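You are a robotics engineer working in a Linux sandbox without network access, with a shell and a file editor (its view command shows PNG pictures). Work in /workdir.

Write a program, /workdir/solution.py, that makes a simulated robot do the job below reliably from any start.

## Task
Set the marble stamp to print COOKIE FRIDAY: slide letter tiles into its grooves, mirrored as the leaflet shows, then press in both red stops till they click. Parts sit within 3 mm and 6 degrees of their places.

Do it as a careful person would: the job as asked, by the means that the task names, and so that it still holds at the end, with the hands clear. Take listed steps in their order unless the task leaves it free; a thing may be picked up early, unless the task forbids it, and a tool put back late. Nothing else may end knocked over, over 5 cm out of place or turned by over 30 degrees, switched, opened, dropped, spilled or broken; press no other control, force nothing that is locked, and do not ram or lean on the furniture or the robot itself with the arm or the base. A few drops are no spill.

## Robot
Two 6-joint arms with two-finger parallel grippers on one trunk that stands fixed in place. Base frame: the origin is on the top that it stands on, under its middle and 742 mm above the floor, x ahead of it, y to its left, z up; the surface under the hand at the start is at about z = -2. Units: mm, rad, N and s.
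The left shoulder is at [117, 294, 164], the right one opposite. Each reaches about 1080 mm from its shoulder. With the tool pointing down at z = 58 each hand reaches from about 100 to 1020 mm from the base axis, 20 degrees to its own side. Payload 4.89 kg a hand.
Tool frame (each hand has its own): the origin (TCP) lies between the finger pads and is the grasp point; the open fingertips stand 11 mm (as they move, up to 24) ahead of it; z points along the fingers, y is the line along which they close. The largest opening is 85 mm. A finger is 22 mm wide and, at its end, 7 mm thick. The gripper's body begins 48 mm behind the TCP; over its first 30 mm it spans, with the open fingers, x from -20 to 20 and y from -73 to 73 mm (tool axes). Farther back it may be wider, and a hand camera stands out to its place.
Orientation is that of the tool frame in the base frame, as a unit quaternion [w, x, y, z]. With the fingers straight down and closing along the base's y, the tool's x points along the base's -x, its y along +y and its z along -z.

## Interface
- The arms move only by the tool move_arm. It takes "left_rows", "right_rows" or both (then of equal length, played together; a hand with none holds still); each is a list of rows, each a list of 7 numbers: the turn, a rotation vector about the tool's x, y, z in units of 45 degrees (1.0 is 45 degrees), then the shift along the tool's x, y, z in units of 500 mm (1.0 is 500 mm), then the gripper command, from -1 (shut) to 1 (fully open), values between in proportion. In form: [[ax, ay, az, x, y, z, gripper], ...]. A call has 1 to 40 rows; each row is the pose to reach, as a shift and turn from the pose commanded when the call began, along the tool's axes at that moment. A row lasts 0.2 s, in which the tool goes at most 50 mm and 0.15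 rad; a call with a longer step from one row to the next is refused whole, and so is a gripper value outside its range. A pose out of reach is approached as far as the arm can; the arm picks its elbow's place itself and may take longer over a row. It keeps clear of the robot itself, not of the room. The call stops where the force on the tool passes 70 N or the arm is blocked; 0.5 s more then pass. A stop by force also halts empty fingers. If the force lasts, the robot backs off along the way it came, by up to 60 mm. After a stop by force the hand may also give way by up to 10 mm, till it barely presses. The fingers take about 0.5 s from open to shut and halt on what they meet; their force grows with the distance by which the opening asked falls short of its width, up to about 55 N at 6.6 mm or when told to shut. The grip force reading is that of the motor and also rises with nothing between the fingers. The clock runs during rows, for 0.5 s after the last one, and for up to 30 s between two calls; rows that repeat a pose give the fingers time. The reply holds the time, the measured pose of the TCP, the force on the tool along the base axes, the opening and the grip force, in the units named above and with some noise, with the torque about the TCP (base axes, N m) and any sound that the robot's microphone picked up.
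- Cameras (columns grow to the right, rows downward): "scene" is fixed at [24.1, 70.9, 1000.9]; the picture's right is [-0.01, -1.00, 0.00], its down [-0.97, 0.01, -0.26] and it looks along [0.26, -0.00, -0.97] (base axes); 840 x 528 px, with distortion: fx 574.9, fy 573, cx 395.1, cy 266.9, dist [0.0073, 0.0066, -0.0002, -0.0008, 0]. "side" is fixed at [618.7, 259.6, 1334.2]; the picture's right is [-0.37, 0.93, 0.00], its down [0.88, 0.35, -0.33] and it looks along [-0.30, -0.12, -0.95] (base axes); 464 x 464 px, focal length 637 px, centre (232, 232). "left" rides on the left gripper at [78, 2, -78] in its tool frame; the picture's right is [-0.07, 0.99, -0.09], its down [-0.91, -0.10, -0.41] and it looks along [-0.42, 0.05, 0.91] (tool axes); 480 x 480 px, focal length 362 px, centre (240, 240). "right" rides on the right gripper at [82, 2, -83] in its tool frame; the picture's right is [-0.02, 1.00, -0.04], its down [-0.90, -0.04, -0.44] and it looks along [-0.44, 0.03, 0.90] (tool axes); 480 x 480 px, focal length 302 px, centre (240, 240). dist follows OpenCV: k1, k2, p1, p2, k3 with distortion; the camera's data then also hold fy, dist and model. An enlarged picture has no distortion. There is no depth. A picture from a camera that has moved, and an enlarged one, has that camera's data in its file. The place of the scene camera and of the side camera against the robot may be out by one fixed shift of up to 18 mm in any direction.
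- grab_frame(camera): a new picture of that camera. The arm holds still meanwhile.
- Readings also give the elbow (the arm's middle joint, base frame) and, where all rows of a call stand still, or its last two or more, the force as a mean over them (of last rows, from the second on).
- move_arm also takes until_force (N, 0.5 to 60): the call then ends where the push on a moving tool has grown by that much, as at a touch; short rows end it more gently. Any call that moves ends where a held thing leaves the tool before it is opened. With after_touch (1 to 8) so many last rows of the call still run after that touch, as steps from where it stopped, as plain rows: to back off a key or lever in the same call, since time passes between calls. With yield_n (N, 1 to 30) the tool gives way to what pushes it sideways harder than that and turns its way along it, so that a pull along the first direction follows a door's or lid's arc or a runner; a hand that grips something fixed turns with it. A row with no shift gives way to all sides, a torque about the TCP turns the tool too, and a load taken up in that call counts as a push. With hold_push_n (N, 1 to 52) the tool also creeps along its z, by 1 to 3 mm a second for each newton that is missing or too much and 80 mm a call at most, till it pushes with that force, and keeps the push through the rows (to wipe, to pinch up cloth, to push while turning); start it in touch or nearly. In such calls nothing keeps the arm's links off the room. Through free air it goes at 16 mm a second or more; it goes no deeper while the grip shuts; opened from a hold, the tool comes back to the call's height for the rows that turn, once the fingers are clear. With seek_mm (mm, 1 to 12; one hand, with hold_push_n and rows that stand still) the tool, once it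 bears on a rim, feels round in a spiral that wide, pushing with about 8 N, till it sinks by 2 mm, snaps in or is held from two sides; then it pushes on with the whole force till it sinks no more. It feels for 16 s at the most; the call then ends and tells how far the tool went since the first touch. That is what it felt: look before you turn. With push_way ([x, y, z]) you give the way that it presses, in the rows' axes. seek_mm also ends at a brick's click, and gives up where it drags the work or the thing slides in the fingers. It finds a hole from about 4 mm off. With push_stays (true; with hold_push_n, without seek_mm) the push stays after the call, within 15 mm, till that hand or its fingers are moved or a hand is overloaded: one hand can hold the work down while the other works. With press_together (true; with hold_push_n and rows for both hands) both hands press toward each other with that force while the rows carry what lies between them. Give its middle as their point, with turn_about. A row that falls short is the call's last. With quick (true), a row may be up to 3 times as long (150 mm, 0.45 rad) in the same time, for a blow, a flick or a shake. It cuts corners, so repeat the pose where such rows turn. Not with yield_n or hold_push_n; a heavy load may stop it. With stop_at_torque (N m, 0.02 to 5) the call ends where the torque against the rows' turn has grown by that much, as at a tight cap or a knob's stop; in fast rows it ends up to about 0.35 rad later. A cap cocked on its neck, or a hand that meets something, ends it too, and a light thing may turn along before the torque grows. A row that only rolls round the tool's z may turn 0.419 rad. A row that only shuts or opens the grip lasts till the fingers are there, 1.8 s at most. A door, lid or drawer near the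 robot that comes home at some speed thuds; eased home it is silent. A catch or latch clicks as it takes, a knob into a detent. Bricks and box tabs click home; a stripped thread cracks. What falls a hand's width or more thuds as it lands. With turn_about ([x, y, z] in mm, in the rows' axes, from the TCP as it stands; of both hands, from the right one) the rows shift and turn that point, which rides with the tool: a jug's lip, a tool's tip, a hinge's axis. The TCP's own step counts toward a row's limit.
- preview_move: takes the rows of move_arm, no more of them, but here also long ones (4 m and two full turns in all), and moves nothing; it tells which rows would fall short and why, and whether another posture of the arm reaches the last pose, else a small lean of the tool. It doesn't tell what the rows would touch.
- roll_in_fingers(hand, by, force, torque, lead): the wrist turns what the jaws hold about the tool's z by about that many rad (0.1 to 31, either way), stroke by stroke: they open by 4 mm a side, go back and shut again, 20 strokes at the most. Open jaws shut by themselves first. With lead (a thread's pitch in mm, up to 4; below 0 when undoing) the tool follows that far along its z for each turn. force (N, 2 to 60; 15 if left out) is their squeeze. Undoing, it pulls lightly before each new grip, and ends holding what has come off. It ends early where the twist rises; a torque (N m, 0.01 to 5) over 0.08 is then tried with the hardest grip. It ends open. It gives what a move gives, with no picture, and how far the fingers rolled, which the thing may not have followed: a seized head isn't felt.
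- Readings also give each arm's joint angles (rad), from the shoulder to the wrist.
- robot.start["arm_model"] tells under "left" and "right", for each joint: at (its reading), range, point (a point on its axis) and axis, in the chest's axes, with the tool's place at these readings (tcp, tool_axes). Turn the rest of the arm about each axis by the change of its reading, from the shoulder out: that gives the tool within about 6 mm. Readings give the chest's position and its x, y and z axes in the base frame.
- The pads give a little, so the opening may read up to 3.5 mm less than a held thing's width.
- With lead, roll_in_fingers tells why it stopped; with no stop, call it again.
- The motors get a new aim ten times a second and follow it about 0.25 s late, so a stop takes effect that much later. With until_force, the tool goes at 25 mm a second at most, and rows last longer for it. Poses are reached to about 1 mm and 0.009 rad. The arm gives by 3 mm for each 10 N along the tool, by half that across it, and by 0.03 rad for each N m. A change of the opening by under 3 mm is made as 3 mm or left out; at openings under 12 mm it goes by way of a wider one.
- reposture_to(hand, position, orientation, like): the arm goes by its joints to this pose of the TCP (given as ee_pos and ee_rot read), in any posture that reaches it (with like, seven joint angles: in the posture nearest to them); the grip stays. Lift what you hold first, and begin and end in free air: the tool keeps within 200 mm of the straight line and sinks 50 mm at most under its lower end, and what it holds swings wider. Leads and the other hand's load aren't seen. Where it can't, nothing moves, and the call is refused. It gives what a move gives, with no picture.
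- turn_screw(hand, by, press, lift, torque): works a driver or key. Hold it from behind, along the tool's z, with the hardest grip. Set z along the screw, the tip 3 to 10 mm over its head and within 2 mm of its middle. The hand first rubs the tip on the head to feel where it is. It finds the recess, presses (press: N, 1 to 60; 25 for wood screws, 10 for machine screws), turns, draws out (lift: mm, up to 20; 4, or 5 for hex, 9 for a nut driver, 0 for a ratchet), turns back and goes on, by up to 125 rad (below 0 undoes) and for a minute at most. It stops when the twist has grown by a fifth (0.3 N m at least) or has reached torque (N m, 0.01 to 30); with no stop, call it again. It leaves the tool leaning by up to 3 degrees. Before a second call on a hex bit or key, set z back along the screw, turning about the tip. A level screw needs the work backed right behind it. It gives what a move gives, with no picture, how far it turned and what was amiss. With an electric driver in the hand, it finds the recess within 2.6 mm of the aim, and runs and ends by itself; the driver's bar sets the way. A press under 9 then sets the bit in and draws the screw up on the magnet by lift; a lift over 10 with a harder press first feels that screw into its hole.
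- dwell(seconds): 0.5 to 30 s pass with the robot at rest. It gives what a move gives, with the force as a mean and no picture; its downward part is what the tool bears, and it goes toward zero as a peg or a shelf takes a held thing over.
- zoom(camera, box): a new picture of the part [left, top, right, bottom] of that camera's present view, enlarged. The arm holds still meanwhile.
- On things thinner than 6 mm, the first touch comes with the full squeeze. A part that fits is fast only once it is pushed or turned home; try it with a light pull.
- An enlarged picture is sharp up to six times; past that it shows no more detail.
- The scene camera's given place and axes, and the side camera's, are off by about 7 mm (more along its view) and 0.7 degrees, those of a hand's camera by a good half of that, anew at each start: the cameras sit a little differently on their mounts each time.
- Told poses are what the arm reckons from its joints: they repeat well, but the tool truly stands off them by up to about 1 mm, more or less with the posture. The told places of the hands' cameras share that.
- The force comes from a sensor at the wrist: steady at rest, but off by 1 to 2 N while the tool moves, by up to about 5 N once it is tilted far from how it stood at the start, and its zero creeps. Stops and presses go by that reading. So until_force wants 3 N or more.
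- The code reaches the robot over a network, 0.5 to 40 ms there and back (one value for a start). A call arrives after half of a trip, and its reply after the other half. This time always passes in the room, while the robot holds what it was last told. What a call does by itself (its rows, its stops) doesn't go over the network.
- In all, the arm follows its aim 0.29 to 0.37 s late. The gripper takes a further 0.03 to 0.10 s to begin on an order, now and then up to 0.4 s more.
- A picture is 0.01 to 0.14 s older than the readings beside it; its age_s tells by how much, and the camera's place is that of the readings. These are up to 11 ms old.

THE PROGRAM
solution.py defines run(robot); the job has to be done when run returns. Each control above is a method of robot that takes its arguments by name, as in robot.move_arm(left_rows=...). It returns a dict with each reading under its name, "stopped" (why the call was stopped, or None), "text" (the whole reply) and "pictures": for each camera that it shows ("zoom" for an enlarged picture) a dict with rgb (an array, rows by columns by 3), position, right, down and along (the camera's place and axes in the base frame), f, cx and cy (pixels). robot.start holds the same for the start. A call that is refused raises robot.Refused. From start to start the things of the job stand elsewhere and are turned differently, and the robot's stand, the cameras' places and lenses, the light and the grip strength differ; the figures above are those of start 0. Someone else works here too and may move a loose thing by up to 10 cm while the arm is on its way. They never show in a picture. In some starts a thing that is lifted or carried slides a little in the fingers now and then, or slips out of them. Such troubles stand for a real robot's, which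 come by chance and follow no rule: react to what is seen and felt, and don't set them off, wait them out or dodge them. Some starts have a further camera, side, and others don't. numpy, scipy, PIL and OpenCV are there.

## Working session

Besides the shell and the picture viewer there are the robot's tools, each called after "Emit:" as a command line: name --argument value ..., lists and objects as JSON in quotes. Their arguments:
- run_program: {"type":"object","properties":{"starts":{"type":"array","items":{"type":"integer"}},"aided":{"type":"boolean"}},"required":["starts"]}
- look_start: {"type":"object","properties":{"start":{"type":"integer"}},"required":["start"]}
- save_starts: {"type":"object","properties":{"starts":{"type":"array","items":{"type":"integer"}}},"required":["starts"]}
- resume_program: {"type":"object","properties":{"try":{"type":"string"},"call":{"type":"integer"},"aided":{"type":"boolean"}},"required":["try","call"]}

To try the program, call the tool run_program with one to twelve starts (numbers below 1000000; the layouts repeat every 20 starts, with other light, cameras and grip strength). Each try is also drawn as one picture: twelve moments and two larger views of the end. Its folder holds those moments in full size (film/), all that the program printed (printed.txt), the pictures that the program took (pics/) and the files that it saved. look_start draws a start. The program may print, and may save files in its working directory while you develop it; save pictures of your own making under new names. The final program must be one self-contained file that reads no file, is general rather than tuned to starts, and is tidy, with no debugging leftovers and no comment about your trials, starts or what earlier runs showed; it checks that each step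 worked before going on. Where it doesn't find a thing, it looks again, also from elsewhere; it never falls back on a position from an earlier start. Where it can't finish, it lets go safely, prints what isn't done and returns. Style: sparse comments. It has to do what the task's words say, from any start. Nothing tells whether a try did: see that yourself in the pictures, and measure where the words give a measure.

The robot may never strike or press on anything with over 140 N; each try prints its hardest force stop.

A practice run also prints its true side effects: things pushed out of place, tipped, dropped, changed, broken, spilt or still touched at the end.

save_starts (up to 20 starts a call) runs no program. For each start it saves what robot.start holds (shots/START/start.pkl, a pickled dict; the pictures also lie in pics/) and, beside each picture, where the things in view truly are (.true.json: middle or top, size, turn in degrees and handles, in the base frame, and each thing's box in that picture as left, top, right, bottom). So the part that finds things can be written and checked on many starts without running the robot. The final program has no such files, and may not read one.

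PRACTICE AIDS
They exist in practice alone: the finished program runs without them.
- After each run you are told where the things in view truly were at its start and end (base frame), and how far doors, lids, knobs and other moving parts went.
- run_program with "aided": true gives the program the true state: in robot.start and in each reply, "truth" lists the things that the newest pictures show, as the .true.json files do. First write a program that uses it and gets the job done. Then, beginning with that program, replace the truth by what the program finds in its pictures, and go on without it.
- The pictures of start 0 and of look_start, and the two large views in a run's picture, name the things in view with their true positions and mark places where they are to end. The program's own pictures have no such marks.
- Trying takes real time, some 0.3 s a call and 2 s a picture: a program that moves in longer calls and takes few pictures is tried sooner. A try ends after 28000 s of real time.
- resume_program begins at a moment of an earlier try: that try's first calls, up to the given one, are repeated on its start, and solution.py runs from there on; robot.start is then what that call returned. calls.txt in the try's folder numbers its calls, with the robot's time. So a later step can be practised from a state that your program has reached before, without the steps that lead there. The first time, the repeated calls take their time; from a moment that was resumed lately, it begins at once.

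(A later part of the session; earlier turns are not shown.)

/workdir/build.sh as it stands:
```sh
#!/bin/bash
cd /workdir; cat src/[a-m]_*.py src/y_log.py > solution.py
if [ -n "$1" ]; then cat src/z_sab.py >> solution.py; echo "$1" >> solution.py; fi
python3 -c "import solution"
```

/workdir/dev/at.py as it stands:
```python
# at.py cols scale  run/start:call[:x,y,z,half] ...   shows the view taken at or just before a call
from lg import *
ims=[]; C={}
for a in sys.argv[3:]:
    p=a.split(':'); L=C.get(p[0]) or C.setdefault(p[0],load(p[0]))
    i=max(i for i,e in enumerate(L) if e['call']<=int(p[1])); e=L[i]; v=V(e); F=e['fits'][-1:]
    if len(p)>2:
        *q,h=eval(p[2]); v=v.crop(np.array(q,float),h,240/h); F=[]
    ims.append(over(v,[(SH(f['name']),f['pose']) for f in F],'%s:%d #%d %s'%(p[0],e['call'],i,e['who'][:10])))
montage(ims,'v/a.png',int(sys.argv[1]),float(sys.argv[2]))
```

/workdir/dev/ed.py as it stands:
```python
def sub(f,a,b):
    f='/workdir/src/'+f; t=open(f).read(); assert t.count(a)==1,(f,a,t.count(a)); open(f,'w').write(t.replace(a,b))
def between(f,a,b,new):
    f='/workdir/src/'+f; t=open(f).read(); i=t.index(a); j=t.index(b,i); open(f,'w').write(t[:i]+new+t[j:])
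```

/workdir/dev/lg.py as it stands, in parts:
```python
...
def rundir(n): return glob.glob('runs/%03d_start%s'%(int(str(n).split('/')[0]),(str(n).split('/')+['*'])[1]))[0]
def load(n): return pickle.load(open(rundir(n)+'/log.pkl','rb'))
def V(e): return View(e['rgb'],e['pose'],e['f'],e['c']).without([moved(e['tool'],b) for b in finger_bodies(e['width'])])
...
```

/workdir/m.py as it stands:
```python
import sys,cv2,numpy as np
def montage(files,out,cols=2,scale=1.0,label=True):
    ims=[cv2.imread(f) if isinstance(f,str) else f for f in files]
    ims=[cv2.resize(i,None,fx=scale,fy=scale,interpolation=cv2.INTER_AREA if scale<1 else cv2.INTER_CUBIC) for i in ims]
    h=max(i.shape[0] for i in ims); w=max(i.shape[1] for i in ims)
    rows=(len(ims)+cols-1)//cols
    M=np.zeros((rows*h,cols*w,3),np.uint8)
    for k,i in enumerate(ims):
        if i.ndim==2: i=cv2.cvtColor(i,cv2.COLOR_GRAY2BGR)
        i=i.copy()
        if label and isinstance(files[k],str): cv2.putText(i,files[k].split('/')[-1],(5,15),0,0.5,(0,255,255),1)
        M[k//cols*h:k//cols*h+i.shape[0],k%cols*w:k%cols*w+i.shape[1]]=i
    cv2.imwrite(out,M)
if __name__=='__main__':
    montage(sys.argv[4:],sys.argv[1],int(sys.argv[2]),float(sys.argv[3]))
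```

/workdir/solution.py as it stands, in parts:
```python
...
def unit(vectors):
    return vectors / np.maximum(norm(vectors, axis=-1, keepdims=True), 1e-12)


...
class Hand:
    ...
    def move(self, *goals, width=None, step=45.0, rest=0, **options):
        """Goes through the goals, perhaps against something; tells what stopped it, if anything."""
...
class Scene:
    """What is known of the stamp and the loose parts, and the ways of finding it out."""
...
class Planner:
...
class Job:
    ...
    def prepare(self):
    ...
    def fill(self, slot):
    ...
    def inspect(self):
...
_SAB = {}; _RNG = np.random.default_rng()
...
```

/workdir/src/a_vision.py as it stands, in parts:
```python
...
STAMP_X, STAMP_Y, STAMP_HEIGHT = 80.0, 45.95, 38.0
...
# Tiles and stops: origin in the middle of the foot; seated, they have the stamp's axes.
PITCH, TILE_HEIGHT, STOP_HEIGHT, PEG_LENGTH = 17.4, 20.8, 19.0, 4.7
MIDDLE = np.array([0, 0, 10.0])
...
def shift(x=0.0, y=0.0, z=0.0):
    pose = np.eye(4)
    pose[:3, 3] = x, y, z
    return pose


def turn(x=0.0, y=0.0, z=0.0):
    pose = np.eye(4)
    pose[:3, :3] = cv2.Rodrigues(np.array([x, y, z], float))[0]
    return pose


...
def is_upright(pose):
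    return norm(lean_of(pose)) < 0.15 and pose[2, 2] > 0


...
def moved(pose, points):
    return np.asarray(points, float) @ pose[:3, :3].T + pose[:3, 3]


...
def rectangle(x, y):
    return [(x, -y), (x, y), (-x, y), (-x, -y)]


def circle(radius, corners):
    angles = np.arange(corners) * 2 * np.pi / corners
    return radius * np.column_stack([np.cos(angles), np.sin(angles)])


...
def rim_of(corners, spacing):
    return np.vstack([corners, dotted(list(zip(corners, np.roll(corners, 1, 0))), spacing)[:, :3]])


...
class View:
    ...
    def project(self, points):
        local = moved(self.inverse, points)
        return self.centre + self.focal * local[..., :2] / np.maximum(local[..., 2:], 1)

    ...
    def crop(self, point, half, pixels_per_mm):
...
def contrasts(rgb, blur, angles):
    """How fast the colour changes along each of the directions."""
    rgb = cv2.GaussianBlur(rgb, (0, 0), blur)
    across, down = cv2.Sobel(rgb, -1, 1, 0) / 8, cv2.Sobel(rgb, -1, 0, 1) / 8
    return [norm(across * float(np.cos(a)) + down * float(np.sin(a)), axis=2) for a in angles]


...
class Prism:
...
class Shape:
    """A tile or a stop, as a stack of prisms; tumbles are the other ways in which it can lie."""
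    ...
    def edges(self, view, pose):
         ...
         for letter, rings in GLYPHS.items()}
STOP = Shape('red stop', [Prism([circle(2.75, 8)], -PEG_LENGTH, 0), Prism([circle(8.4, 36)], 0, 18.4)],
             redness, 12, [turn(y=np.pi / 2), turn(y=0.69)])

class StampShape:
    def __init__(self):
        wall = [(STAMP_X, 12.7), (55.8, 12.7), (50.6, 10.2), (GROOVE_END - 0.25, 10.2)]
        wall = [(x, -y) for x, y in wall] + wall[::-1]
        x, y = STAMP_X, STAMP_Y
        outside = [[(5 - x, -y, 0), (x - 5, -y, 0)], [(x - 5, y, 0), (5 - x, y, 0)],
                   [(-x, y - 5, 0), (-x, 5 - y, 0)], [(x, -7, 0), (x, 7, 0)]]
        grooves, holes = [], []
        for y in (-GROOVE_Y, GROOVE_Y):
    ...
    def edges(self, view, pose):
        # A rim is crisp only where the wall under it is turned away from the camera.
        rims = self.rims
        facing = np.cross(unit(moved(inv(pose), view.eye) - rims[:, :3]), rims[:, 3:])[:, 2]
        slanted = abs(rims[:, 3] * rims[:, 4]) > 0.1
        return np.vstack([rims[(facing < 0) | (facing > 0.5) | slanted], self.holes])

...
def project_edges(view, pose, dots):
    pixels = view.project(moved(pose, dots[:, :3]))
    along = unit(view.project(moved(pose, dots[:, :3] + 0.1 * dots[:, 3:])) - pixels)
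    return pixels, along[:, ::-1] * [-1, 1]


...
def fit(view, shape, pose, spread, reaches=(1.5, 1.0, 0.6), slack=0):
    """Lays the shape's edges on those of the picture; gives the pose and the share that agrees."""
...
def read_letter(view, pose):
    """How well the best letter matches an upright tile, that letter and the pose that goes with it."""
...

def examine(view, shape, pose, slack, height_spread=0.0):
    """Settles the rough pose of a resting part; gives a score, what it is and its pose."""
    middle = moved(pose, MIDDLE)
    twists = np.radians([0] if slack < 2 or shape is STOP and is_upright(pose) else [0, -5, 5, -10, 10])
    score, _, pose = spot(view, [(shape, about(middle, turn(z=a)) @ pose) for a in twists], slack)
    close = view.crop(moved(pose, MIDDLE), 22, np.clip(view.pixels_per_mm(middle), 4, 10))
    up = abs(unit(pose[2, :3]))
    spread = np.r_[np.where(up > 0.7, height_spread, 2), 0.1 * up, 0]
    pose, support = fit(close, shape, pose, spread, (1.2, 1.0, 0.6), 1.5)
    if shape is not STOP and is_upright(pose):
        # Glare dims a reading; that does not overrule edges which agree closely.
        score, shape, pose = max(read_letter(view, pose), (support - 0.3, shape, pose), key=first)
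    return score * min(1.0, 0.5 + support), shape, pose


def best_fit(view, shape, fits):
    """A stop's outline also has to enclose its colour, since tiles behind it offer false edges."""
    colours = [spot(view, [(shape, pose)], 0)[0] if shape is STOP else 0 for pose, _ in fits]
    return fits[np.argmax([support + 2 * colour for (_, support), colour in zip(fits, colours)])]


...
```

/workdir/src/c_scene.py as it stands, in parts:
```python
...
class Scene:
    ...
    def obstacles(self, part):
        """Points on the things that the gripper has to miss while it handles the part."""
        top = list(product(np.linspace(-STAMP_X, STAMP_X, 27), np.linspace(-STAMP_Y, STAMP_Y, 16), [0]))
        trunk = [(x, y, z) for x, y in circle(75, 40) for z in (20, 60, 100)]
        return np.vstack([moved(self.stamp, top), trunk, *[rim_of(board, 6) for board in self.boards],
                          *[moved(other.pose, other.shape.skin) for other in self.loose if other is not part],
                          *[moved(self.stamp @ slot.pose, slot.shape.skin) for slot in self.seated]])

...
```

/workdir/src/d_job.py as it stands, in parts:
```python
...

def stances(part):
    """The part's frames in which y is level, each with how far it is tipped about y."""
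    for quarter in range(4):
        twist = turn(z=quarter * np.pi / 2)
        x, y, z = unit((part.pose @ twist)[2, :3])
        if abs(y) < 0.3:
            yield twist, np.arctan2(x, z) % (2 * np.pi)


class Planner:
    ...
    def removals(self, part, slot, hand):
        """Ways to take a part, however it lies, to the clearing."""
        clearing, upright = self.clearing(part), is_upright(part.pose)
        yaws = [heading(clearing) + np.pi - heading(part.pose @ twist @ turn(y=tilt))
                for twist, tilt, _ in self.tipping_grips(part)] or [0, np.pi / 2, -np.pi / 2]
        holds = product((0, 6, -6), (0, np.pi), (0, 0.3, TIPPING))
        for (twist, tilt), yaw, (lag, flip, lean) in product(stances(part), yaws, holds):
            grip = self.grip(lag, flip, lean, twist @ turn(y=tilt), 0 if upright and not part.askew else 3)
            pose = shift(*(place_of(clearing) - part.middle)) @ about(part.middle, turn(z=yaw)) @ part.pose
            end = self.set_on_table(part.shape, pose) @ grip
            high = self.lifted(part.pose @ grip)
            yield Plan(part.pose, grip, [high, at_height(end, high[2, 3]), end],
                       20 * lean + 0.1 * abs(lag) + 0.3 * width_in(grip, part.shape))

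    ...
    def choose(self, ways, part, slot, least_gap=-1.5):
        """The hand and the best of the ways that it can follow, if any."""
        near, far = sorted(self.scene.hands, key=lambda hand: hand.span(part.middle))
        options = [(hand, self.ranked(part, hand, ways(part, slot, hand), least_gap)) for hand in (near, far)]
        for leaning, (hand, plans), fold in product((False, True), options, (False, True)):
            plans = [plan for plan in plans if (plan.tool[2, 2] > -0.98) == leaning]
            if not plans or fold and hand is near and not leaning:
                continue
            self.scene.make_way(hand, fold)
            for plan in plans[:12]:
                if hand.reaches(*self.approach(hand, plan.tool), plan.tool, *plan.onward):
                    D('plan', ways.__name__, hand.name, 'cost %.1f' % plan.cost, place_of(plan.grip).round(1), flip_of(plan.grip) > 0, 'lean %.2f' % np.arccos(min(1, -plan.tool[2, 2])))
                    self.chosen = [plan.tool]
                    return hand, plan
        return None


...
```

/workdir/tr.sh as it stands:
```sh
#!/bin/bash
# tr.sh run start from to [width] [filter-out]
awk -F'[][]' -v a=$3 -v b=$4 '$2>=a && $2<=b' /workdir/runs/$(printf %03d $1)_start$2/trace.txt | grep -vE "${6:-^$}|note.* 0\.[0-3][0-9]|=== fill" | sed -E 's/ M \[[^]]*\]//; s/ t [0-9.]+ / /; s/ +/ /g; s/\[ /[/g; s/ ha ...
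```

View /workdir/v/a.png

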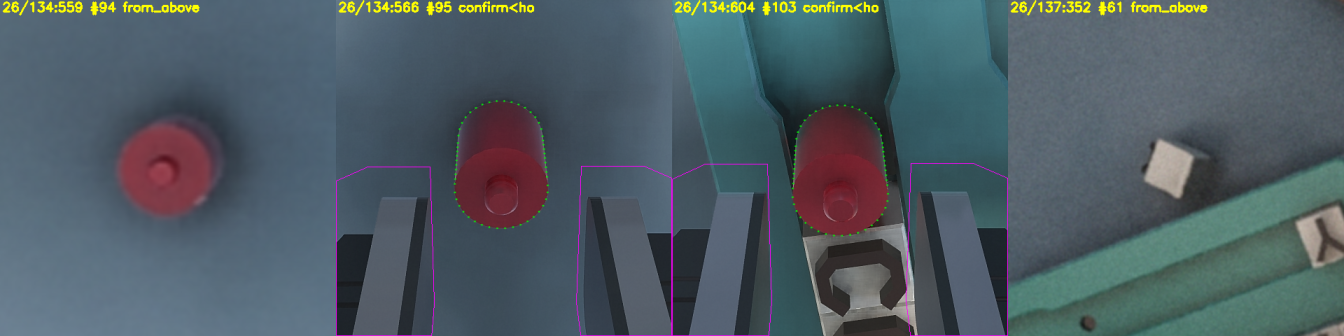

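```bash
cd /workdir && cat > dev/t18.py <<'E'
from lg import *
PEG=Shape('peg',[Prism([circle(2.9,16)],18.4,23.1)],redness,1,[])
R={}
for d in sorted(glob.glob('runs/02[01456]*')):
    try: L=pickle.load(open(d+'/log.pkl','rb'))
    except Exception: continue
    for i,e in enumerate(L):
        F=[f for f in e['fits'] if 'stop' in f['name'] and is_upright(f['pose']) and f['who'][:4] in('conf','iden') and f['support']>.6]
        if not F: continue
        f=F[-1]; p=f['pose']; m=moved(p,(0,0,18.4)); v=V(e).crop(m,12,8)
        s=fit(v,PEG,p,(.5,.5,0,0,0,0,0),(1,.6))[1]
        g=np.max(contrasts(v.rgb,3,np.arange(4)*np.pi/4),0); mask=np.zeros(g.shape,np.uint8)
        cv2.fillConvexPoly(mask,cv2.convexHull(v.project(moved(p,[(x,y,18.4) for x,y in circle(5,16)])).astype(np.int32)),1)
        dots=PEG.edges(v,p); q,n=project_edges(v,p,dots); sm=cv2.GaussianBlur(v.rgb,(0,0),2.0)
        c=cv2.remap(sm,(q[:,None]+np.arange(-7,8)[:,None]*n[:,None]).astype(np.float32),None,cv2.INTER_LINEAR)
        bend=norm(c[:,8:]+c[:,:-8]-2*c[:,4:-4],axis=2).max(1)/norm(c.mean((0,1)))
        pos=d.endswith('134') and e['call']>550 and abs(m[1])<100
        R.setdefault((f['who'][:4],pos),[]).append((s,100*np.percentile(g[mask>0],75)/norm(v.rgb[mask>0].mean(0)),100*np.median(bend)))
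for k,r in sorted(R.items()): print(k,len(r),*np.percentile(r,(0,10,50,90,97,100),axis=0).T.round(2),sep='\n   ')
E
OMP_NUM_THREADS=1 python3 dev/t18.py
```

```text
('conf', False)
   73
   [0.   0.   0.   0.   0.45 0.55]
   [0.11 0.21 0.34 1.   1.16 1.37]
   [0.54 0.77 1.27 2.01 2.41 3.48]
('conf', np.True_)
   13
   [0.89 0.94 0.94 1.   1.   1.  ]
   [1.3  1.33 1.6  1.91 2.09 2.18]
   [ 8.81  9.01 14.01 19.36 20.54 21.14]
('iden', False)
   212
   [0. 0. 0. 0. 0. 0.]
   [0.13 0.21 0.32 0.43 0.46 0.54]
   [0.26 0.49 0.93 1.69 1.96 2.47]
('iden', np.True_)
   10
   [0.   0.4  0.81 1.   1.   1.  ]
   [1.52 1.94 2.67 3.24 3.42 3.5 ]
   [ 9.37  9.65 15.55 39.   47.25 50.79]
```

```bash
cd /workdir && cat > dev/e1.py <<'E'
from ed import sub, between
between('a_vision.py',"STOP = Shape('red stop'",'''class StampShape:''','''STOP = Shape('red stop', [Prism([circle(2.75, 8)], -PEG_LENGTH, 0), Prism([circle(8.4, 36)], 0, STOP_RIM)],
             redness, 12, [turn(y=np.pi / 2), turn(y=0.69)])
UPTURNED_PEG = Shape('peg', [Prism([circle(2.9, 16)], STOP_RIM, STOP_RIM + PEG_LENGTH)], redness, 1, [])


''')
sub('a_vision.py','PITCH, TILE_HEIGHT, STOP_HEIGHT, PEG_LENGTH = 17.4, 20.8, 19.0, 4.7','PITCH, TILE_HEIGHT = 17.4, 20.8\nSTOP_HEIGHT, STOP_RIM, PEG_LENGTH = 19.0, 18.4, 4.7')
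sub('a_vision.py','''def examine(view, shape, pose,''','''def stands_on_head(view, pose):
    """Whether a peg shows on top of a stop that seems upright."""
    view = view.crop(moved(pose, (0, 0, STOP_RIM)), 12, 8)
    pixels, normals = project_edges(view, pose, UPTURNED_PEG.edges(view, pose))
    across = (pixels[:, None] + np.arange(-7, 8)[:, None] * normals[:, None]).astype(np.float32)
    colours = cv2.remap(cv2.GaussianBlur(view.rgb, (0, 0), 2), across, None, cv2.INTER_LINEAR)
    bends = norm(colours[:, 8:] - 2 * colours[:, 4:-4] + colours[:, :-8], axis=2).max(1)
    return np.median(bends) > 0.055 * norm(colours.mean((0, 1)))


def examine(view, shape, pose,''')
between('a_vision.py','''    if shape is not STOP and is_upright(pose):
        # Glare''','''def best_fit(''','''    if shape is STOP and is_upright(pose) and stands_on_head(view, pose):
        pose = pose @ shift(z=STOP_RIM) @ turn(y=np.pi)
    reading = read_letter(view, pose) if shape is not STOP and is_upright(pose) else (score, shape, pose)
    # Glare dims a reading; that does not overrule edges which agree closely.
    score, shape, pose = max(reading, (support - 0.3, shape, pose), key=first)
    return score * min(1.0, 0.5 + support), shape, pose


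''')
sub('c_scene.py','''        trunk = [(x, y, z)''','''        rim = rim_of([(x, y, 0) for x, y in rectangle(STAMP_X + 1, STAMP_Y + 1)], 2)
        trunk = [(x, y, z)''')
sub('c_scene.py','return np.vstack([moved(self.stamp, top), trunk,','return np.vstack([moved(self.stamp, [*top, *rim]), trunk,')
E
python3 dev/e1.py && ./build.sh "DROP=[]" && cat > dev/t19.py <<'E'
from lg import *
n=p=0
for d in sorted(glob.glob('runs/02[0156]*')):
    L=pickle.load(open(d+'/log.pkl','rb'))
    for i,e in enumerate(L):
        for f in e['fits']:
            if 'stop' in f['name'] and 'misfit' in f['who']:
                n+=1
                if stands_on_head(V(e),f['pose']): p+=1; print(d,i)
print(n,p)
E
OMP_NUM_THREADS=1 python3 dev/t19.py; cat >> solution.py <<'E'
# dev: begin with the tiles seated
def _work(self):
    sc = self.scene; sc.seated = self.slots[:12]
    self.hands[0].move(width=30)
    self.prepare()
    for slot in self.slots[12:]: self.fill(slot)
    self.inspect()
Job.work = _work
E
grep -n "^54[5-9]\b" runs/026_start134/calls.txt | cut -c1-150
```

```text
178 0
545:545 857.8 s move_arm
546:546 859.0 s move_arm
547:547 860.1 s move_arm
548:548 861.3 s move_arm
549:549 862.1 s move_arm
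```

```bash
cd /workdir && ./build.sh "DROP=[0,1]" && cat > dev/head.py <<'E'
# dev: stops only; a lying one is first stood on its head
_find0, _seat0, _set0, _init0 = Scene.find, Planner.seatings, Job.set_down, Job.__init__
def _find(self, shape):
    p = _find0(self, shape)
    _SAB['rev'] = abs(unit(p.pose[2, :3])[2]) < .2 and len(self.seated) not in _SAB
    if _SAB['rev'] and not hasattr(p, 'r'): p.r = 1; p.pose = p.pose @ shift(z=18.4) @ turn(y=np.pi)
    return p
def seatings(self, *a): return [] if _SAB.get('rev') else _seat0(self, *a)
def _set(self, *way):
    _set0(self, *way)
    if _SAB.get('rev') and way[0][2, 2] > -.6: _SAB[len(self.scene.seated)] = 1
def _ini(self, r): _init0(self, r); self.slots = self.slots[12:]
Scene.find, Planner.seatings, Job.set_down, Job.__init__ = _find, seatings, _set, _ini
E
cat dev/head.py >> solution.py; python3 -c "import solution"
```

```text
(no output)
```

Emit:
run_program --starts '[138,141,142]' --aided true

```text
start 138: the program ran to its end; ended at 313 s after 225 calls; force stops 0; side effects: none; picture: runs/027_start138/film.png
truly, at the start (base frame, mm): letter e tile middle [275.0, 279.0, 24.0], turned 11.0 degrees; letter i tile middle [252.0, 350.0, 24.0], turned 128.0 degrees; letter k tile middle [314.0, -252.0, 24.0], turned 46.0 degrees; letter o tile middle [330.0, 270.0, 24.0], turned 133.0 degrees; letter o tile middle [287.0, 217.0, 24.0], turned -72.0 degrees; letter c tile middle [321.0, -192.0, 24.0], turned -55.0 degrees; letter y tile middle [399.0, -139.0, 24.0], turned 14.0 degrees; letter a tile middle [210.0, 211.0, 24.0], turned 95.0 degrees; letter d tile middle [305.0, 353.0, 24.0], turned -151.0 degrees; letter i tile middle [355.0, -251.0, 24.0], turned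 35.0 degrees; letter r tile middle [328.0, -146.0, 24.0], turned 103.0 degrees; letter f tile middle [233.0, -269.0, 24.0], turned -21.0 degrees; red stop middle [204.0, 271.0, 21.0], turned -95.0 degrees; red stop middle [250.0, -192.0, 21.0], turned 86.0 degrees; cookie stamp leaflet middle [583.0, 144.0, 125.0], turned -81.0 degrees; letter l tile middle [368.0, -213.0, 24.0], turned -100.0 degrees
truly, at the end (base frame, mm): letter e tile middle [276.0, 279.0, 24.0], turned 11.0 degrees; letter i tile middle [252.0, 350.0, 24.0], turned 128.0 degrees; letter k tile middle [314.0, -252.0, 24.0], turned 46.0 degrees; letter o tile middle [330.0, 270.0, 24.0], turned 133.0 degrees; letter o tile middle [287.0, 219.0, 24.0], turned -71.0 degrees; letter c tile middle [321.0, -192.0, 24.0], turned -55.0 degrees; letter y tile middle [399.0, -139.0, 24.0], turned 14.0 degrees; letter a tile middle [210.0, 211.0, 24.0], turned 95.0 degrees; letter d tile middle [305.0, 353.0, 24.0], turned -151.0 degrees; letter i tile middle [355.0, -251.0, 24.0], turned 35.0 degrees; letter r tile middle [328.0, -146.0, 24.0], turned 103.0 degrees; letter f tile middle [233.0, -269.0, 24.0], turned -21.0 degrees; red stop middle [273.0, 199.0, 22.0], turned 29.0 degrees; red stop middle [250.0, -192.0, 21.0], turned 86.0 degrees; cookie stamp leaflet middle [583.0, 144.0, 125.0], turned -81.0 degrees
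FAILED 0 [64] = the left hand closed on nothing
[64]p:s*r(take)r(close)r(take)r(close)r(take)r(close)r(take)r(close) Stopped: the left hand closed on nothing
Not done: red stop, red stop
[95] TROUBLE take<advance the fingers do not get round the red stop
[114] TROUBLE close<take the left hand closed on nothing
[131] TROUBLE take<advance the fingers do not get round the red stop
[150] TROUBLE close<take the left hand closed on nothing
[167] TROUBLE take<advance the fingers do not get round the red stop
[186] TROUBLE close<take the left hand closed on nothing

start 141: the program ran to its end; ended at 226 s after 162 calls; force stops 0; side effects: none; picture: runs/027_start141/film.png
truly, at the start (base frame, mm): letter e tile middle [262.0, -303.0, 19.0], turned 13.0 degrees; letter i tile middle [271.0, 177.0, 19.0], turned -131.0 degrees; letter k tile middle [319.0, -202.0, 19.0], turned -49.0 degrees; letter o tile middle [312.0, -257.0, 19.0], turned 174.0 degrees; letter o tile middle [325.0, 290.0, 19.0], turned 99.0 degrees; letter c tile middle [306.0, 259.0, 19.0], turned -110.0 degrees; letter y tile middle [373.0, 304.0, 19.0], turned -85.0 degrees; letter a tile middle [304.0, 199.0, 19.0], turned -171.0 degrees; letter d tile middle [366.0, -224.0, 19.0], turned 97.0 degrees; letter i tile middle [321.0, -330.0, 19.0], turned 68.0 degrees; letter r tile middle [381.0, -276.0, 19.0], turned 93.0 degrees; letter f tile middle [344.0, 197.0, 19.0], turned 26.0 degrees; red stop middle [261.0, -264.0, 16.0], turned 89.0 degrees; red stop middle [255.0, 234.0, 16.0], turned -143.0 degrees; cookie stamp leaflet middle [560.0, 8.0, 122.0], turned -101.0 degrees; marble cookie stamp middle [353.0, -60.0, 14.0], turned -101.0 degrees
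truly, at the end (base frame, mm): letter e tile middle [261.0, -303.0, 19.0], turned 13.0 degrees; letter i tile middle [271.0, 177.0, 19.0], turned -131.0 degrees; letter k tile middle [319.0, -202.0, 19.0], turned -49.0 degrees; letter o tile middle [312.0, -257.0, 19.0], turned 175.0 degrees; letter o tile middle [325.0, 290.0, 19.0], turned 99.0 degrees; letter c tile middle [306.0, 259.0, 19.0], turned -110.0 degrees; letter y tile middle [373.0, 304.0, 19.0], turned -85.0 degrees; letter a tile middle [304.0, 199.0, 19.0], turned -171.0 degrees; letter d tile middle [366.0, -224.0, 19.0], turned 97.0 degrees; letter i tile middle [321.0, -331.0, 19.0], turned 68.0 degrees; letter r tile middle [381.0, -276.0, 19.0], turned 93.0 degrees; letter f tile middle [344.0, 197.0, 19.0], turned 26.0 degrees; red stop middle [366.0, -104.0, 33.0], turned 56.0 degrees; red stop middle [326.0, -96.0, 33.0], turned -177.0 degrees
[64]p:s*s [110]p:s*s Done: all tiles are set and both stops have clicked.

start 142: the program ran to its end; ended at 333 s after 214 calls; force stops 0; side effects: none; picture: runs/027_start142/film.png
truly, at the start (base frame, mm): letter e tile middle [329.0, -262.0, 19.0], turned -8.0 degrees; letter i tile middle [262.0, -344.0, 19.0], turned 28.0 degrees; letter k tile middle [238.0, -240.0, 19.0], turned 60.0 degrees; letter o tile middle [248.0, 187.0, 19.0], turned 49.0 degrees; letter o tile middle [303.0, 305.0, 19.0], turned 146.0 degrees; letter c tile middle [297.0, 188.0, 19.0], turned 178.0 degrees; letter y tile middle [383.0, 283.0, 19.0], turned -51.0 degrees; letter a tile middle [226.0, -350.0, 19.0], turned -161.0 degrees; letter d tile middle [323.0, -204.0, 19.0], turned -96.0 degrees; letter i tile middle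 [372.0, 166.0, 19.0], turned 172.0 degrees; letter r tile middle [299.0, 244.0, 19.0], turned -108.0 degrees; letter f tile middle [265.0, -301.0, 19.0], turned -86.0 degrees; red stop middle [212.0, -299.0, 16.0], turned 6.0 degrees; red stop middle [260.0, 243.0, 16.0], turned -173.0 degrees; washing-up liquid middle [506.0, -243.0, 109.0], turned 1.0 degrees; cookie stamp leaflet middle [545.0, 67.0, 121.0], turned -95.0 degrees
truly, at the end (base frame, mm): letter e tile middle [329.0, -262.0, 19.0], turned -8.0 degrees; letter i tile middle [262.0, -344.0, 19.0], turned 28.0 degrees; letter k tile middle [238.0, -240.0, 19.0], turned 60.0 degrees; letter o tile middle [248.0, 187.0, 19.0], turned 49.0 degrees; letter o tile middle [303.0, 305.0, 19.0], turned 146.0 degrees; letter c tile middle [297.0, 188.0, 19.0], turned 178.0 degrees; letter y tile middle [383.0, 283.0, 19.0], turned -51.0 degrees; letter a tile middle [226.0, -350.0, 19.0], turned -161.0 degrees; letter d tile middle [323.0, -204.0, 19.0], turned -96.0 degrees; letter i tile middle [372.0, 166.0, 19.0], turned 172.0 degrees; letter r tile middle [299.0, 244.0, 19.0], turned -108.0 degrees; letter f tile middle [265.0, -301.0, 19.0], turned -86.0 degrees; red stop middle [318.0, -53.0, 32.0], turned 15.0 degrees; red stop middle [359.0, -58.0, 32.0], turned 105.0 degrees; washing-up liquid middle [506.0, -243.0, 109.0], turned 1.0 degrees
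[64]p:s*rtts [162]p:s*s Done: all tiles are set and both stops have clicked.
```

```bash
cd /workdir && ./tr.sh 27 138 84 150 130 "from_above|park|fold|short|note.*( 0.00|tile)|fit |clearing|let_go<|draw_back|mv . hover" | head -20; python3 dev/at.py 3 0.7 27/138:88:273,199,22,50 27/138:94 27/138:130
```

```text
[89] note [274. 197. 23.] 0.96 red stop [275.5 195.3 21.9] 90.0 
[90] plan removals left cost 6.0 [18.3 0. 4.4] True lean 0.00
[94] exam confirm<hover red stop 0.91 [279.24 187.42 21.64] yaw 118.25 s 1.0711 lean [-79.7 -41.8]
[95] mv l take<advance [277.1 191.6 41.2] e [0.11 -0.45 -14.26] [-0. -0. 2.] F [-0.4, -0.6, 1.0] w 24.1 stopped in row 7 (left han
[95] TROUBLE take<advance the fingers do not get round the red stop
[108] note [274. 197. 23.] 0.96 red stop [275.6 195.4 21.9] 90.0 
[109] plan removals left cost 6.0 [18.3 -0. 4.4] False lean 0.00
[112] mv l take<advance [277.6 191.7 21.5] e [-0.71 0.13 -33.3 ] [-3. -1. -1.] F [-0.4, -0.4, 0.6] w 31.4 stopped in row 6 (left h
[113] mv l take<advance [278.1 191.1 57.3] e [0.64 -0.33 0.2 ] [3. 1. -0.] F [0.0, -0.1, -0.6] w 31.4 
[114] mv l close<take [278.1 191.1 57.3] e [0.64 -0.33 0.3 ] [3. 1. 0.] F [0.1, -0.1, -0.6] w 7.0 
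[114] TROUBLE close<take the left hand closed on nothing
[126] note [274. 197. 23.] 0.96 red stop [275.6 195.4 21.9] 90.0 
[127] plan removals left cost 5.4 [18.3 0. 10. ] True lean 0.00
[130] exam confirm<hover red stop 0.93 [279.38 187.51 21.64] yaw 119.24 s 1.0711 lean [-79.3 -42.6]
[131] mv l take<advance [274.3 196.9 41.2] e [0.46 0.71 -17.86] [1. 2. -4.] F [0.3, -0.5, 0.8] w 24.4 stopped in row 6 (left hand)
[131] TROUBLE take<advance the fingers do not get round the red stop
[144] note [275. 197. 23.] 0.96 red stop [276.1 195.6 21.9] 90.0 
[145] plan removals left cost 6.0 [18.3 0. 4.4] False lean 0.00
[148] mv l take<advance [278.2 191.8 21.5] e [-0.24 0.14 -33.4 ] [1. 2. -3.] F [0.3, 0.4, 1.8] w 32.6 stopped in row 7 (left hand)
[149] mv l take<advance [278.4 191.7 57.4] e [0.1 -0.18 0.6 ] [3. 1. 0.] F [0.4, 0.2, -0.1] w 32.6 
```

View /workdir/v/a.png

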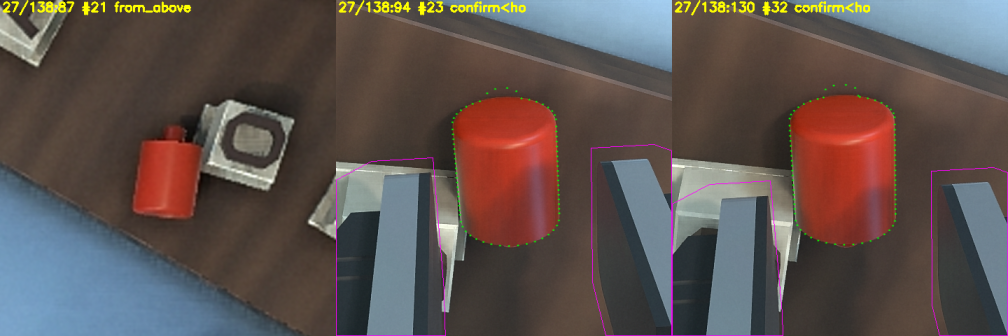

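```bash
cd /workdir && grep -E "^\[(89|6[0-4])\] note" runs/027_start138/trace.txt | cut -c1-100 | tail -20
```

```text
[64] note [204. 272.  23.] 0.97 red stop [205.  270.5  23.6] 0.0 
[64] note [252. 347.  23.] 0.92 tile I [252.5 349.8  23.4] 0.0 
[64] note [329. 220.  23.] 0.91 tile T [331.  221.6  23.4] 0.0 
[64] note [306. 347.  23.] 0.89 tile D [305.4 353.2  23.4] 0.0 
[64] note [275. 275.  23.] 0.86 tile E [276.3 278.9  23.4] 0.0 
[64] note [327. 266.  23.] 0.86 tile O [331.1 269.8  23.4] 0.0 
[64] note [208. 209.  23.] 0.85 tile A [210.6 210.3  23.4] 0.0 
[64] note [283. 214.  23.] 0.85 tile O [288.1 216.6  23.4] 0.0 
[89] note [274. 197.  23.] 0.96 red stop [275.5 195.3  21.9] 90.0 
[89] note [328. 219.  23.] 0.90 tile T [330.5 221.6  23.4] 0.0 
[89] note [208. 205.  23.] 0.87 tile A [210.2 210.4  23.4] 0.0 
[89] note [287. 214.  23.] 0.87 tile O [287.5 216.7  23.4] 0.0 
[89] note [282. 183.  23.] 0.00
```

```bash
cd /workdir && cat > dev/e1.py <<'E'
from ed import sub, between
between('d_job.py','def stances(part):','''        x, y, z = unit((part.pose @ twist)''','''def stances(part, lengthwise=False):
    """The part's frames in which y is level, each with how far it is tipped about y."""
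    for twist in [turn(z=quarter * np.pi / 2) for quarter in range(4)] + [turn(x=np.pi / 2)] * lengthwise:
''')
sub('d_job.py','product((0, 6, -6), (0, np.pi)','product((0, 6, -6, 10, -10), (0, np.pi)')
sub('d_job.py','product(stances(part), yaws, holds)','product(stances(part, True), yaws, holds)')
sub('d_job.py','20 * lean + 0.1 * abs(lag) +','20 * lean + 0.03 * lag ** 2 +')
sub('d_job.py','plans[:12]','plans[:20]')
E
python3 dev/e1.py && ./build.sh "DROP=[0,1,2,3]" && cat > dev/early.py <<'E'
# dev: a short job with drops over the boards
_init0 = Job.__init__
def _ini(self, r): _init0(self, r); self.slots = [self.slots[k] for k in (0, 6, 7, 12)]
Job.__init__ = _ini
class _R:
    def integers(s, a, b): return np.random.default_rng().integers(2, 6)
_RNG = _R()
E
cat dev/early.py >> solution.py; python3 -c "import solution"
```

```text
(no output)
```

Emit:
run_program --starts '[158,143,146]' --aided true

```text
start 158: the program ran to its end; ended at 628 s after 381 calls; force stops 0; side effects: none; picture: runs/028_start158/film.png
truly, at the start (base frame, mm): letter e tile middle [275.0, 279.0, 24.0], turned 11.0 degrees; letter i tile middle [252.0, 350.0, 24.0], turned 128.0 degrees; letter k tile middle [314.0, -252.0, 24.0], turned 46.0 degrees; letter o tile middle [330.0, 270.0, 24.0], turned 133.0 degrees; letter o tile middle [287.0, 217.0, 24.0], turned -72.0 degrees; letter c tile middle [321.0, -192.0, 24.0], turned -55.0 degrees; letter y tile middle [399.0, -139.0, 24.0], turned 14.0 degrees; letter a tile middle [210.0, 211.0, 24.0], turned 95.0 degrees; letter d tile middle [305.0, 353.0, 24.0], turned -151.0 degrees; letter i tile middle [355.0, -251.0, 24.0], turned 35.0 degrees; letter r tile middle [328.0, -146.0, 24.0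], turned 103.0 degrees; letter f tile middle [233.0, -269.0, 24.0], turned -21.0 degrees; red stop middle [204.0, 271.0, 21.0], turned -95.0 degrees; red stop middle [250.0, -192.0, 21.0], turned 86.0 degrees; salt drum middle [601.0, -268.0, 91.0], turned -98.0 degrees; cookie stamp leaflet middle [583.0, 144.0, 125.0], turned -81.0 degrees
truly, at the end (base frame, mm): letter e tile middle [378.0, 122.0, 43.0], turned -96.0 degrees; letter i tile middle [252.0, 350.0, 24.0], turned 128.0 degrees; letter k tile middle [314.0, -252.0, 24.0], turned 46.0 degrees; letter o tile middle [330.0, 270.0, 24.0], turned 133.0 degrees; letter o tile middle [287.0, 217.0, 24.0], turned -72.0 degrees; letter c tile middle [321.0, -192.0, 24.0], turned -55.0 degrees; letter y tile middle [333.0, 126.0, 43.0], turned -96.0 degrees; letter a tile middle [331.0, 108.0, 43.0], turned -96.0 degrees; letter d tile middle [305.0, 353.0, 24.0], turned -151.0 degrees; letter i tile middle [355.0, -251.0, 24.0], turned 35.0 degrees; letter r tile middle [328.0, -146.0, 24.0], turned 103.0 degrees; letter f tile middle [233.0, -269.0, 24.0], turned -21.0 degrees; red stop middle [367.0, 10.0, 39.0], turned 69.0 degrees; red stop middle [250.0, -192.0, 21.0], turned 86.0 degrees; salt drum middle [601.0, -268.0, 91.0], turned -98.0 degrees; cookie stamp leaflet middle [583.0, 144.0, 125.0], turned -81.0 degrees
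[64]E:s*rts [149]Y:s*rts [239]A:s*rts [325]p:s*s Done: all tiles are set and both stops have clicked.

start 143: the program ran to its end; ended at 543 s after 400 calls; force stops 0; side effects: none; picture: runs/028_start143/film.png
truly, at the start (base frame, mm): letter e tile middle [257.0, 231.0, 20.0], turned 120.0 degrees; letter i tile middle [221.0, -295.0, 20.0], turned -127.0 degrees; letter k tile middle [101.0, -271.0, 20.0], turned -24.0 degrees; letter o tile middle [334.0, 279.0, 20.0], turned -50.0 degrees; letter o tile middle [155.0, -286.0, 20.0], turned 57.0 degrees; letter c tile middle [220.0, -160.0, 20.0], turned 29.0 degrees; letter y tile middle [246.0, -200.0, 20.0], turned 164.0 degrees; letter a tile middle [310.0, 213.0, 20.0], turned 138.0 degrees; letter d tile middle [344.0, 359.0, 20.0], turned -112.0 degrees; letter i tile middle [297.0, 305.0, 20.0], turned 87.0 degrees; letter r tile middle [166.0, -240.0, 20.0], turned 4.0 degrees; letter f tile middle [281.0, 365.0, 20.0], turned 156.0 degrees; red stop middle [235.0, 278.0, 17.0], turned -81.0 degrees; red stop middle [136.0, -205.0, 17.0], turned -154.0 degrees; washing-up liquid middle [499.0, 256.0, 109.0], turned -169.0 degrees; cookie stamp leaflet middle [505.0, -64.0, 130.0], turned -96.0 degrees
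truly, at the end (base frame, mm): letter e tile middle [275.0, 121.0, 38.0], turned -65.0 degrees; letter i tile middle [221.0, -295.0, 20.0], turned -127.0 degrees; letter k tile middle [101.0, -271.0, 20.0], turned -24.0 degrees; letter o tile middle [334.0, 279.0, 20.0], turned -50.0 degrees; letter o tile middle [155.0, -286.0, 20.0], turned 57.0 degrees; letter c tile middle [220.0, -160.0, 20.0], turned 29.0 degrees; letter y tile middle [236.0, 102.0, 38.0], turned -65.0 degrees; letter a tile middle [243.0, 86.0, 38.0], turned -65.0 degrees; letter d tile middle [344.0, 359.0, 20.0], turned -112.0 degrees; letter i tile middle [288.0, 303.0, 20.0], turned 97.0 degrees; letter r tile middle [166.0, -240.0, 20.0], turned 4.0 degrees; letter f tile middle [281.0, 365.0, 20.0], turned 156.0 degrees; red stop middle [322.0, 23.0, 35.0], turned -51.0 degrees; red stop middle [136.0, -205.0, 17.0], turned -154.0 degrees; washing-up liquid middle [499.0, 256.0, 109.0], turned -169.0 degrees; salt drum middle [407.0, -461.0, 88.0], turned -133.0 degrees
[64]E:s*s [116]Y:s*s [171]A:s*s [221]p:s*r(take)r(close)rs Done: all tiles are set and both stops have clicked.
[280] TROUBLE take<advance the fingers do not get round the red stop
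[310] TROUBLE close<take the left hand closed on nothing

start 146: the program ran to its end; ended at 454 s after 300 calls; force stops 0; side effects: none; picture: runs/028_start146/film.png
truly, at the start (base frame, mm): letter e tile middle [343.0, 278.0, 24.0], turned -93.0 degrees; letter i tile middle [351.0, 354.0, 24.0], turned -91.0 degrees; letter k tile middle [329.0, 227.0, 24.0], turned -132.0 degrees; letter o tile middle [261.0, -295.0, 24.0], turned 97.0 degrees; letter o tile middle [229.0, -166.0, 24.0], turned 160.0 degrees; letter c tile middle [389.0, 277.0, 24.0], turned -28.0 degrees; letter y tile middle [299.0, -190.0, 24.0], turned -112.0 degrees; letter a tile middle [289.0, 276.0, 24.0], turned -174.0 degrees; letter d tile middle [410.0, 330.0, 24.0], turned 123.0 degrees; letter i tile middle [155.0, -285.0, 24.0], turned -175.0 degrees; letter r tile middle [206.0, -270.0, 24.0], turned -143.0 degrees; letter f tile middle [237.0, -244.0, 24.0], turned 98.0 degrees; red stop middle [296.0, 313.0, 21.0], turned 30.0 degrees; red stop middle [182.0, -215.0, 21.0], turned -75.0 degrees; washing-up liquid middle [415.0, -426.0, 113.0], turned 45.0 degrees; cookie stamp leaflet middle [553.0, 7.0, 125.0], turned -98.0 degrees
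truly, at the end (base frame, mm): letter e tile middle [368.0, 92.0, 42.0], turned -89.0 degrees; letter i tile middle [351.0, 354.0, 24.0], turned -91.0 degrees; letter k tile middle [329.0, 227.0, 24.0], turned -132.0 degrees; letter o tile middle [261.0, -295.0, 24.0], turned 97.0 degrees; letter o tile middle [229.0, -166.0, 24.0], turned 160.0 degrees; letter c tile middle [389.0, 277.0, 24.0], turned -28.0 degrees; letter y tile middle [325.0, 92.0, 42.0], turned -89.0 degrees; letter a tile middle [326.0, 75.0, 42.0], turned -89.0 degrees; letter d tile middle [410.0, 330.0, 24.0], turned 123.0 degrees; letter i tile middle [155.0, -285.0, 24.0], turned -175.0 degrees; letter r tile middle [206.0, -270.0, 24.0], turned -143.0 degrees; letter f tile middle [237.0, -244.0, 24.0], turned 98.0 degrees; red stop middle [369.0, -13.0, 38.0], turned 180.0 degrees; red stop middle [182.0, -215.0, 21.0], turned -75.0 degrees; washing-up liquid middle [415.0, -426.0, 113.0], turned 45.0 degrees
[64]E:s*s [116]Y:s*s [174]A:s*s [225]p:s*rs Done: all tiles are set and both stops have clicked.
```

```bash
cd /workdir && cp -r src src_v5 && cat > final.sh <<'E'
#!/bin/bash
cd /workdir; cat src/[a-m]_*.py | grep -vE '^\s+D\(' > solution.py; python3 -c "import solution"
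E
chmod +x final.sh && ./final.sh && wc -l solution.py && awk 'length>110{print NR": "$0}' solution.py; python3 -m pyflakes solution.py 2>&1 | head; python3 - <<'E'
import re,ast
t=open('/workdir/solution.py').read()
names=set()
for n in ast.walk(ast.parse(t)):
    if isinstance(n,(ast.FunctionDef,ast.ClassDef)): names.add(n.name)
    elif isinstance(n,ast.Name) and isinstance(n.ctx,ast.Store): names.add(n.id)
    elif isinstance(n,ast.Attribute) and isinstance(n.ctx,ast.Store): names.add(n.attr)
print([n for n in names if len(re.findall(r'\b%s\b'%n,t))<2])
E
```

```text
1599 solution.py
557:             corners = np.array([view.meet(pixel, middle[2]) for pixel in cv2.boxPoints(cv2.minAreaRect(outline))])
647:             bend = np.arccos(min(1, (UPPER_ARM ** 2 + stretch ** 2 - FOREARM ** 2) / (2 * UPPER_ARM * stretch)))
752:             self.go(*next((way for way in ways if self.reaches(*way, self.station(0))), ways[0]), self.station(0))
866:         return np.vstack([moved(self.stamp, [*top, *rim]), trunk, *[rim_of(board, 6) for board in self.boards],
971:             return [match.errors(match.view.pose @ inv(told @ nudge(cameras[k] + wobble)) @ varied(start, values))
1176:         x, z = (ENTRY_X, 12) if not flip_of(grip) else (HOLE_X - 3, 24) if slot.shape is STOP else (HOLE_X + 5, 12)
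1195:         return [at_height(pose, self.lifted(start)[2, 3]) for pose in way] + [lookout, stamp @ slot.pose @ grip]
1210:             cost = 40 * abs(lean) + 0.05 * abs(lag - 1) + (5 * (flip == 0) if shape is STOP else 0.2 * (flip != 0))
1250:         """A free place on the table where a hand can tip the part; its x shows the way that the tool leans."""
1254:         for hand, x, span, swing in product(self.scene.hands, range(150, 260, 20), TIPPING_SPANS, (0, 0.35, -0.35)):
1442:         pose, support = fit(view, part.shape, expected, (0.5, 0.5, 0.3, 0.004, 0.004, 0.01 * square, 0), slack=2.5)
1452:         if not self.scene.track_stamp(hand.look(moved(self.scene.stamp, (45, 0, 0)), 62), Part(part.shape, pose)):
1513:         top = rigid(part.pose @ shift(z=STOP_HEIGHT)) @ shift(GRIP_LAG, 0, FINGERTIP) @ turn(z=flip_of(self.grip)) @ DOWN
1599:     print('Not done: ' + ', '.join(missing) if missing else 'Done: all tiles are set and both stops have clicked.')
python3.13: No module named pyflakes
['run']
```

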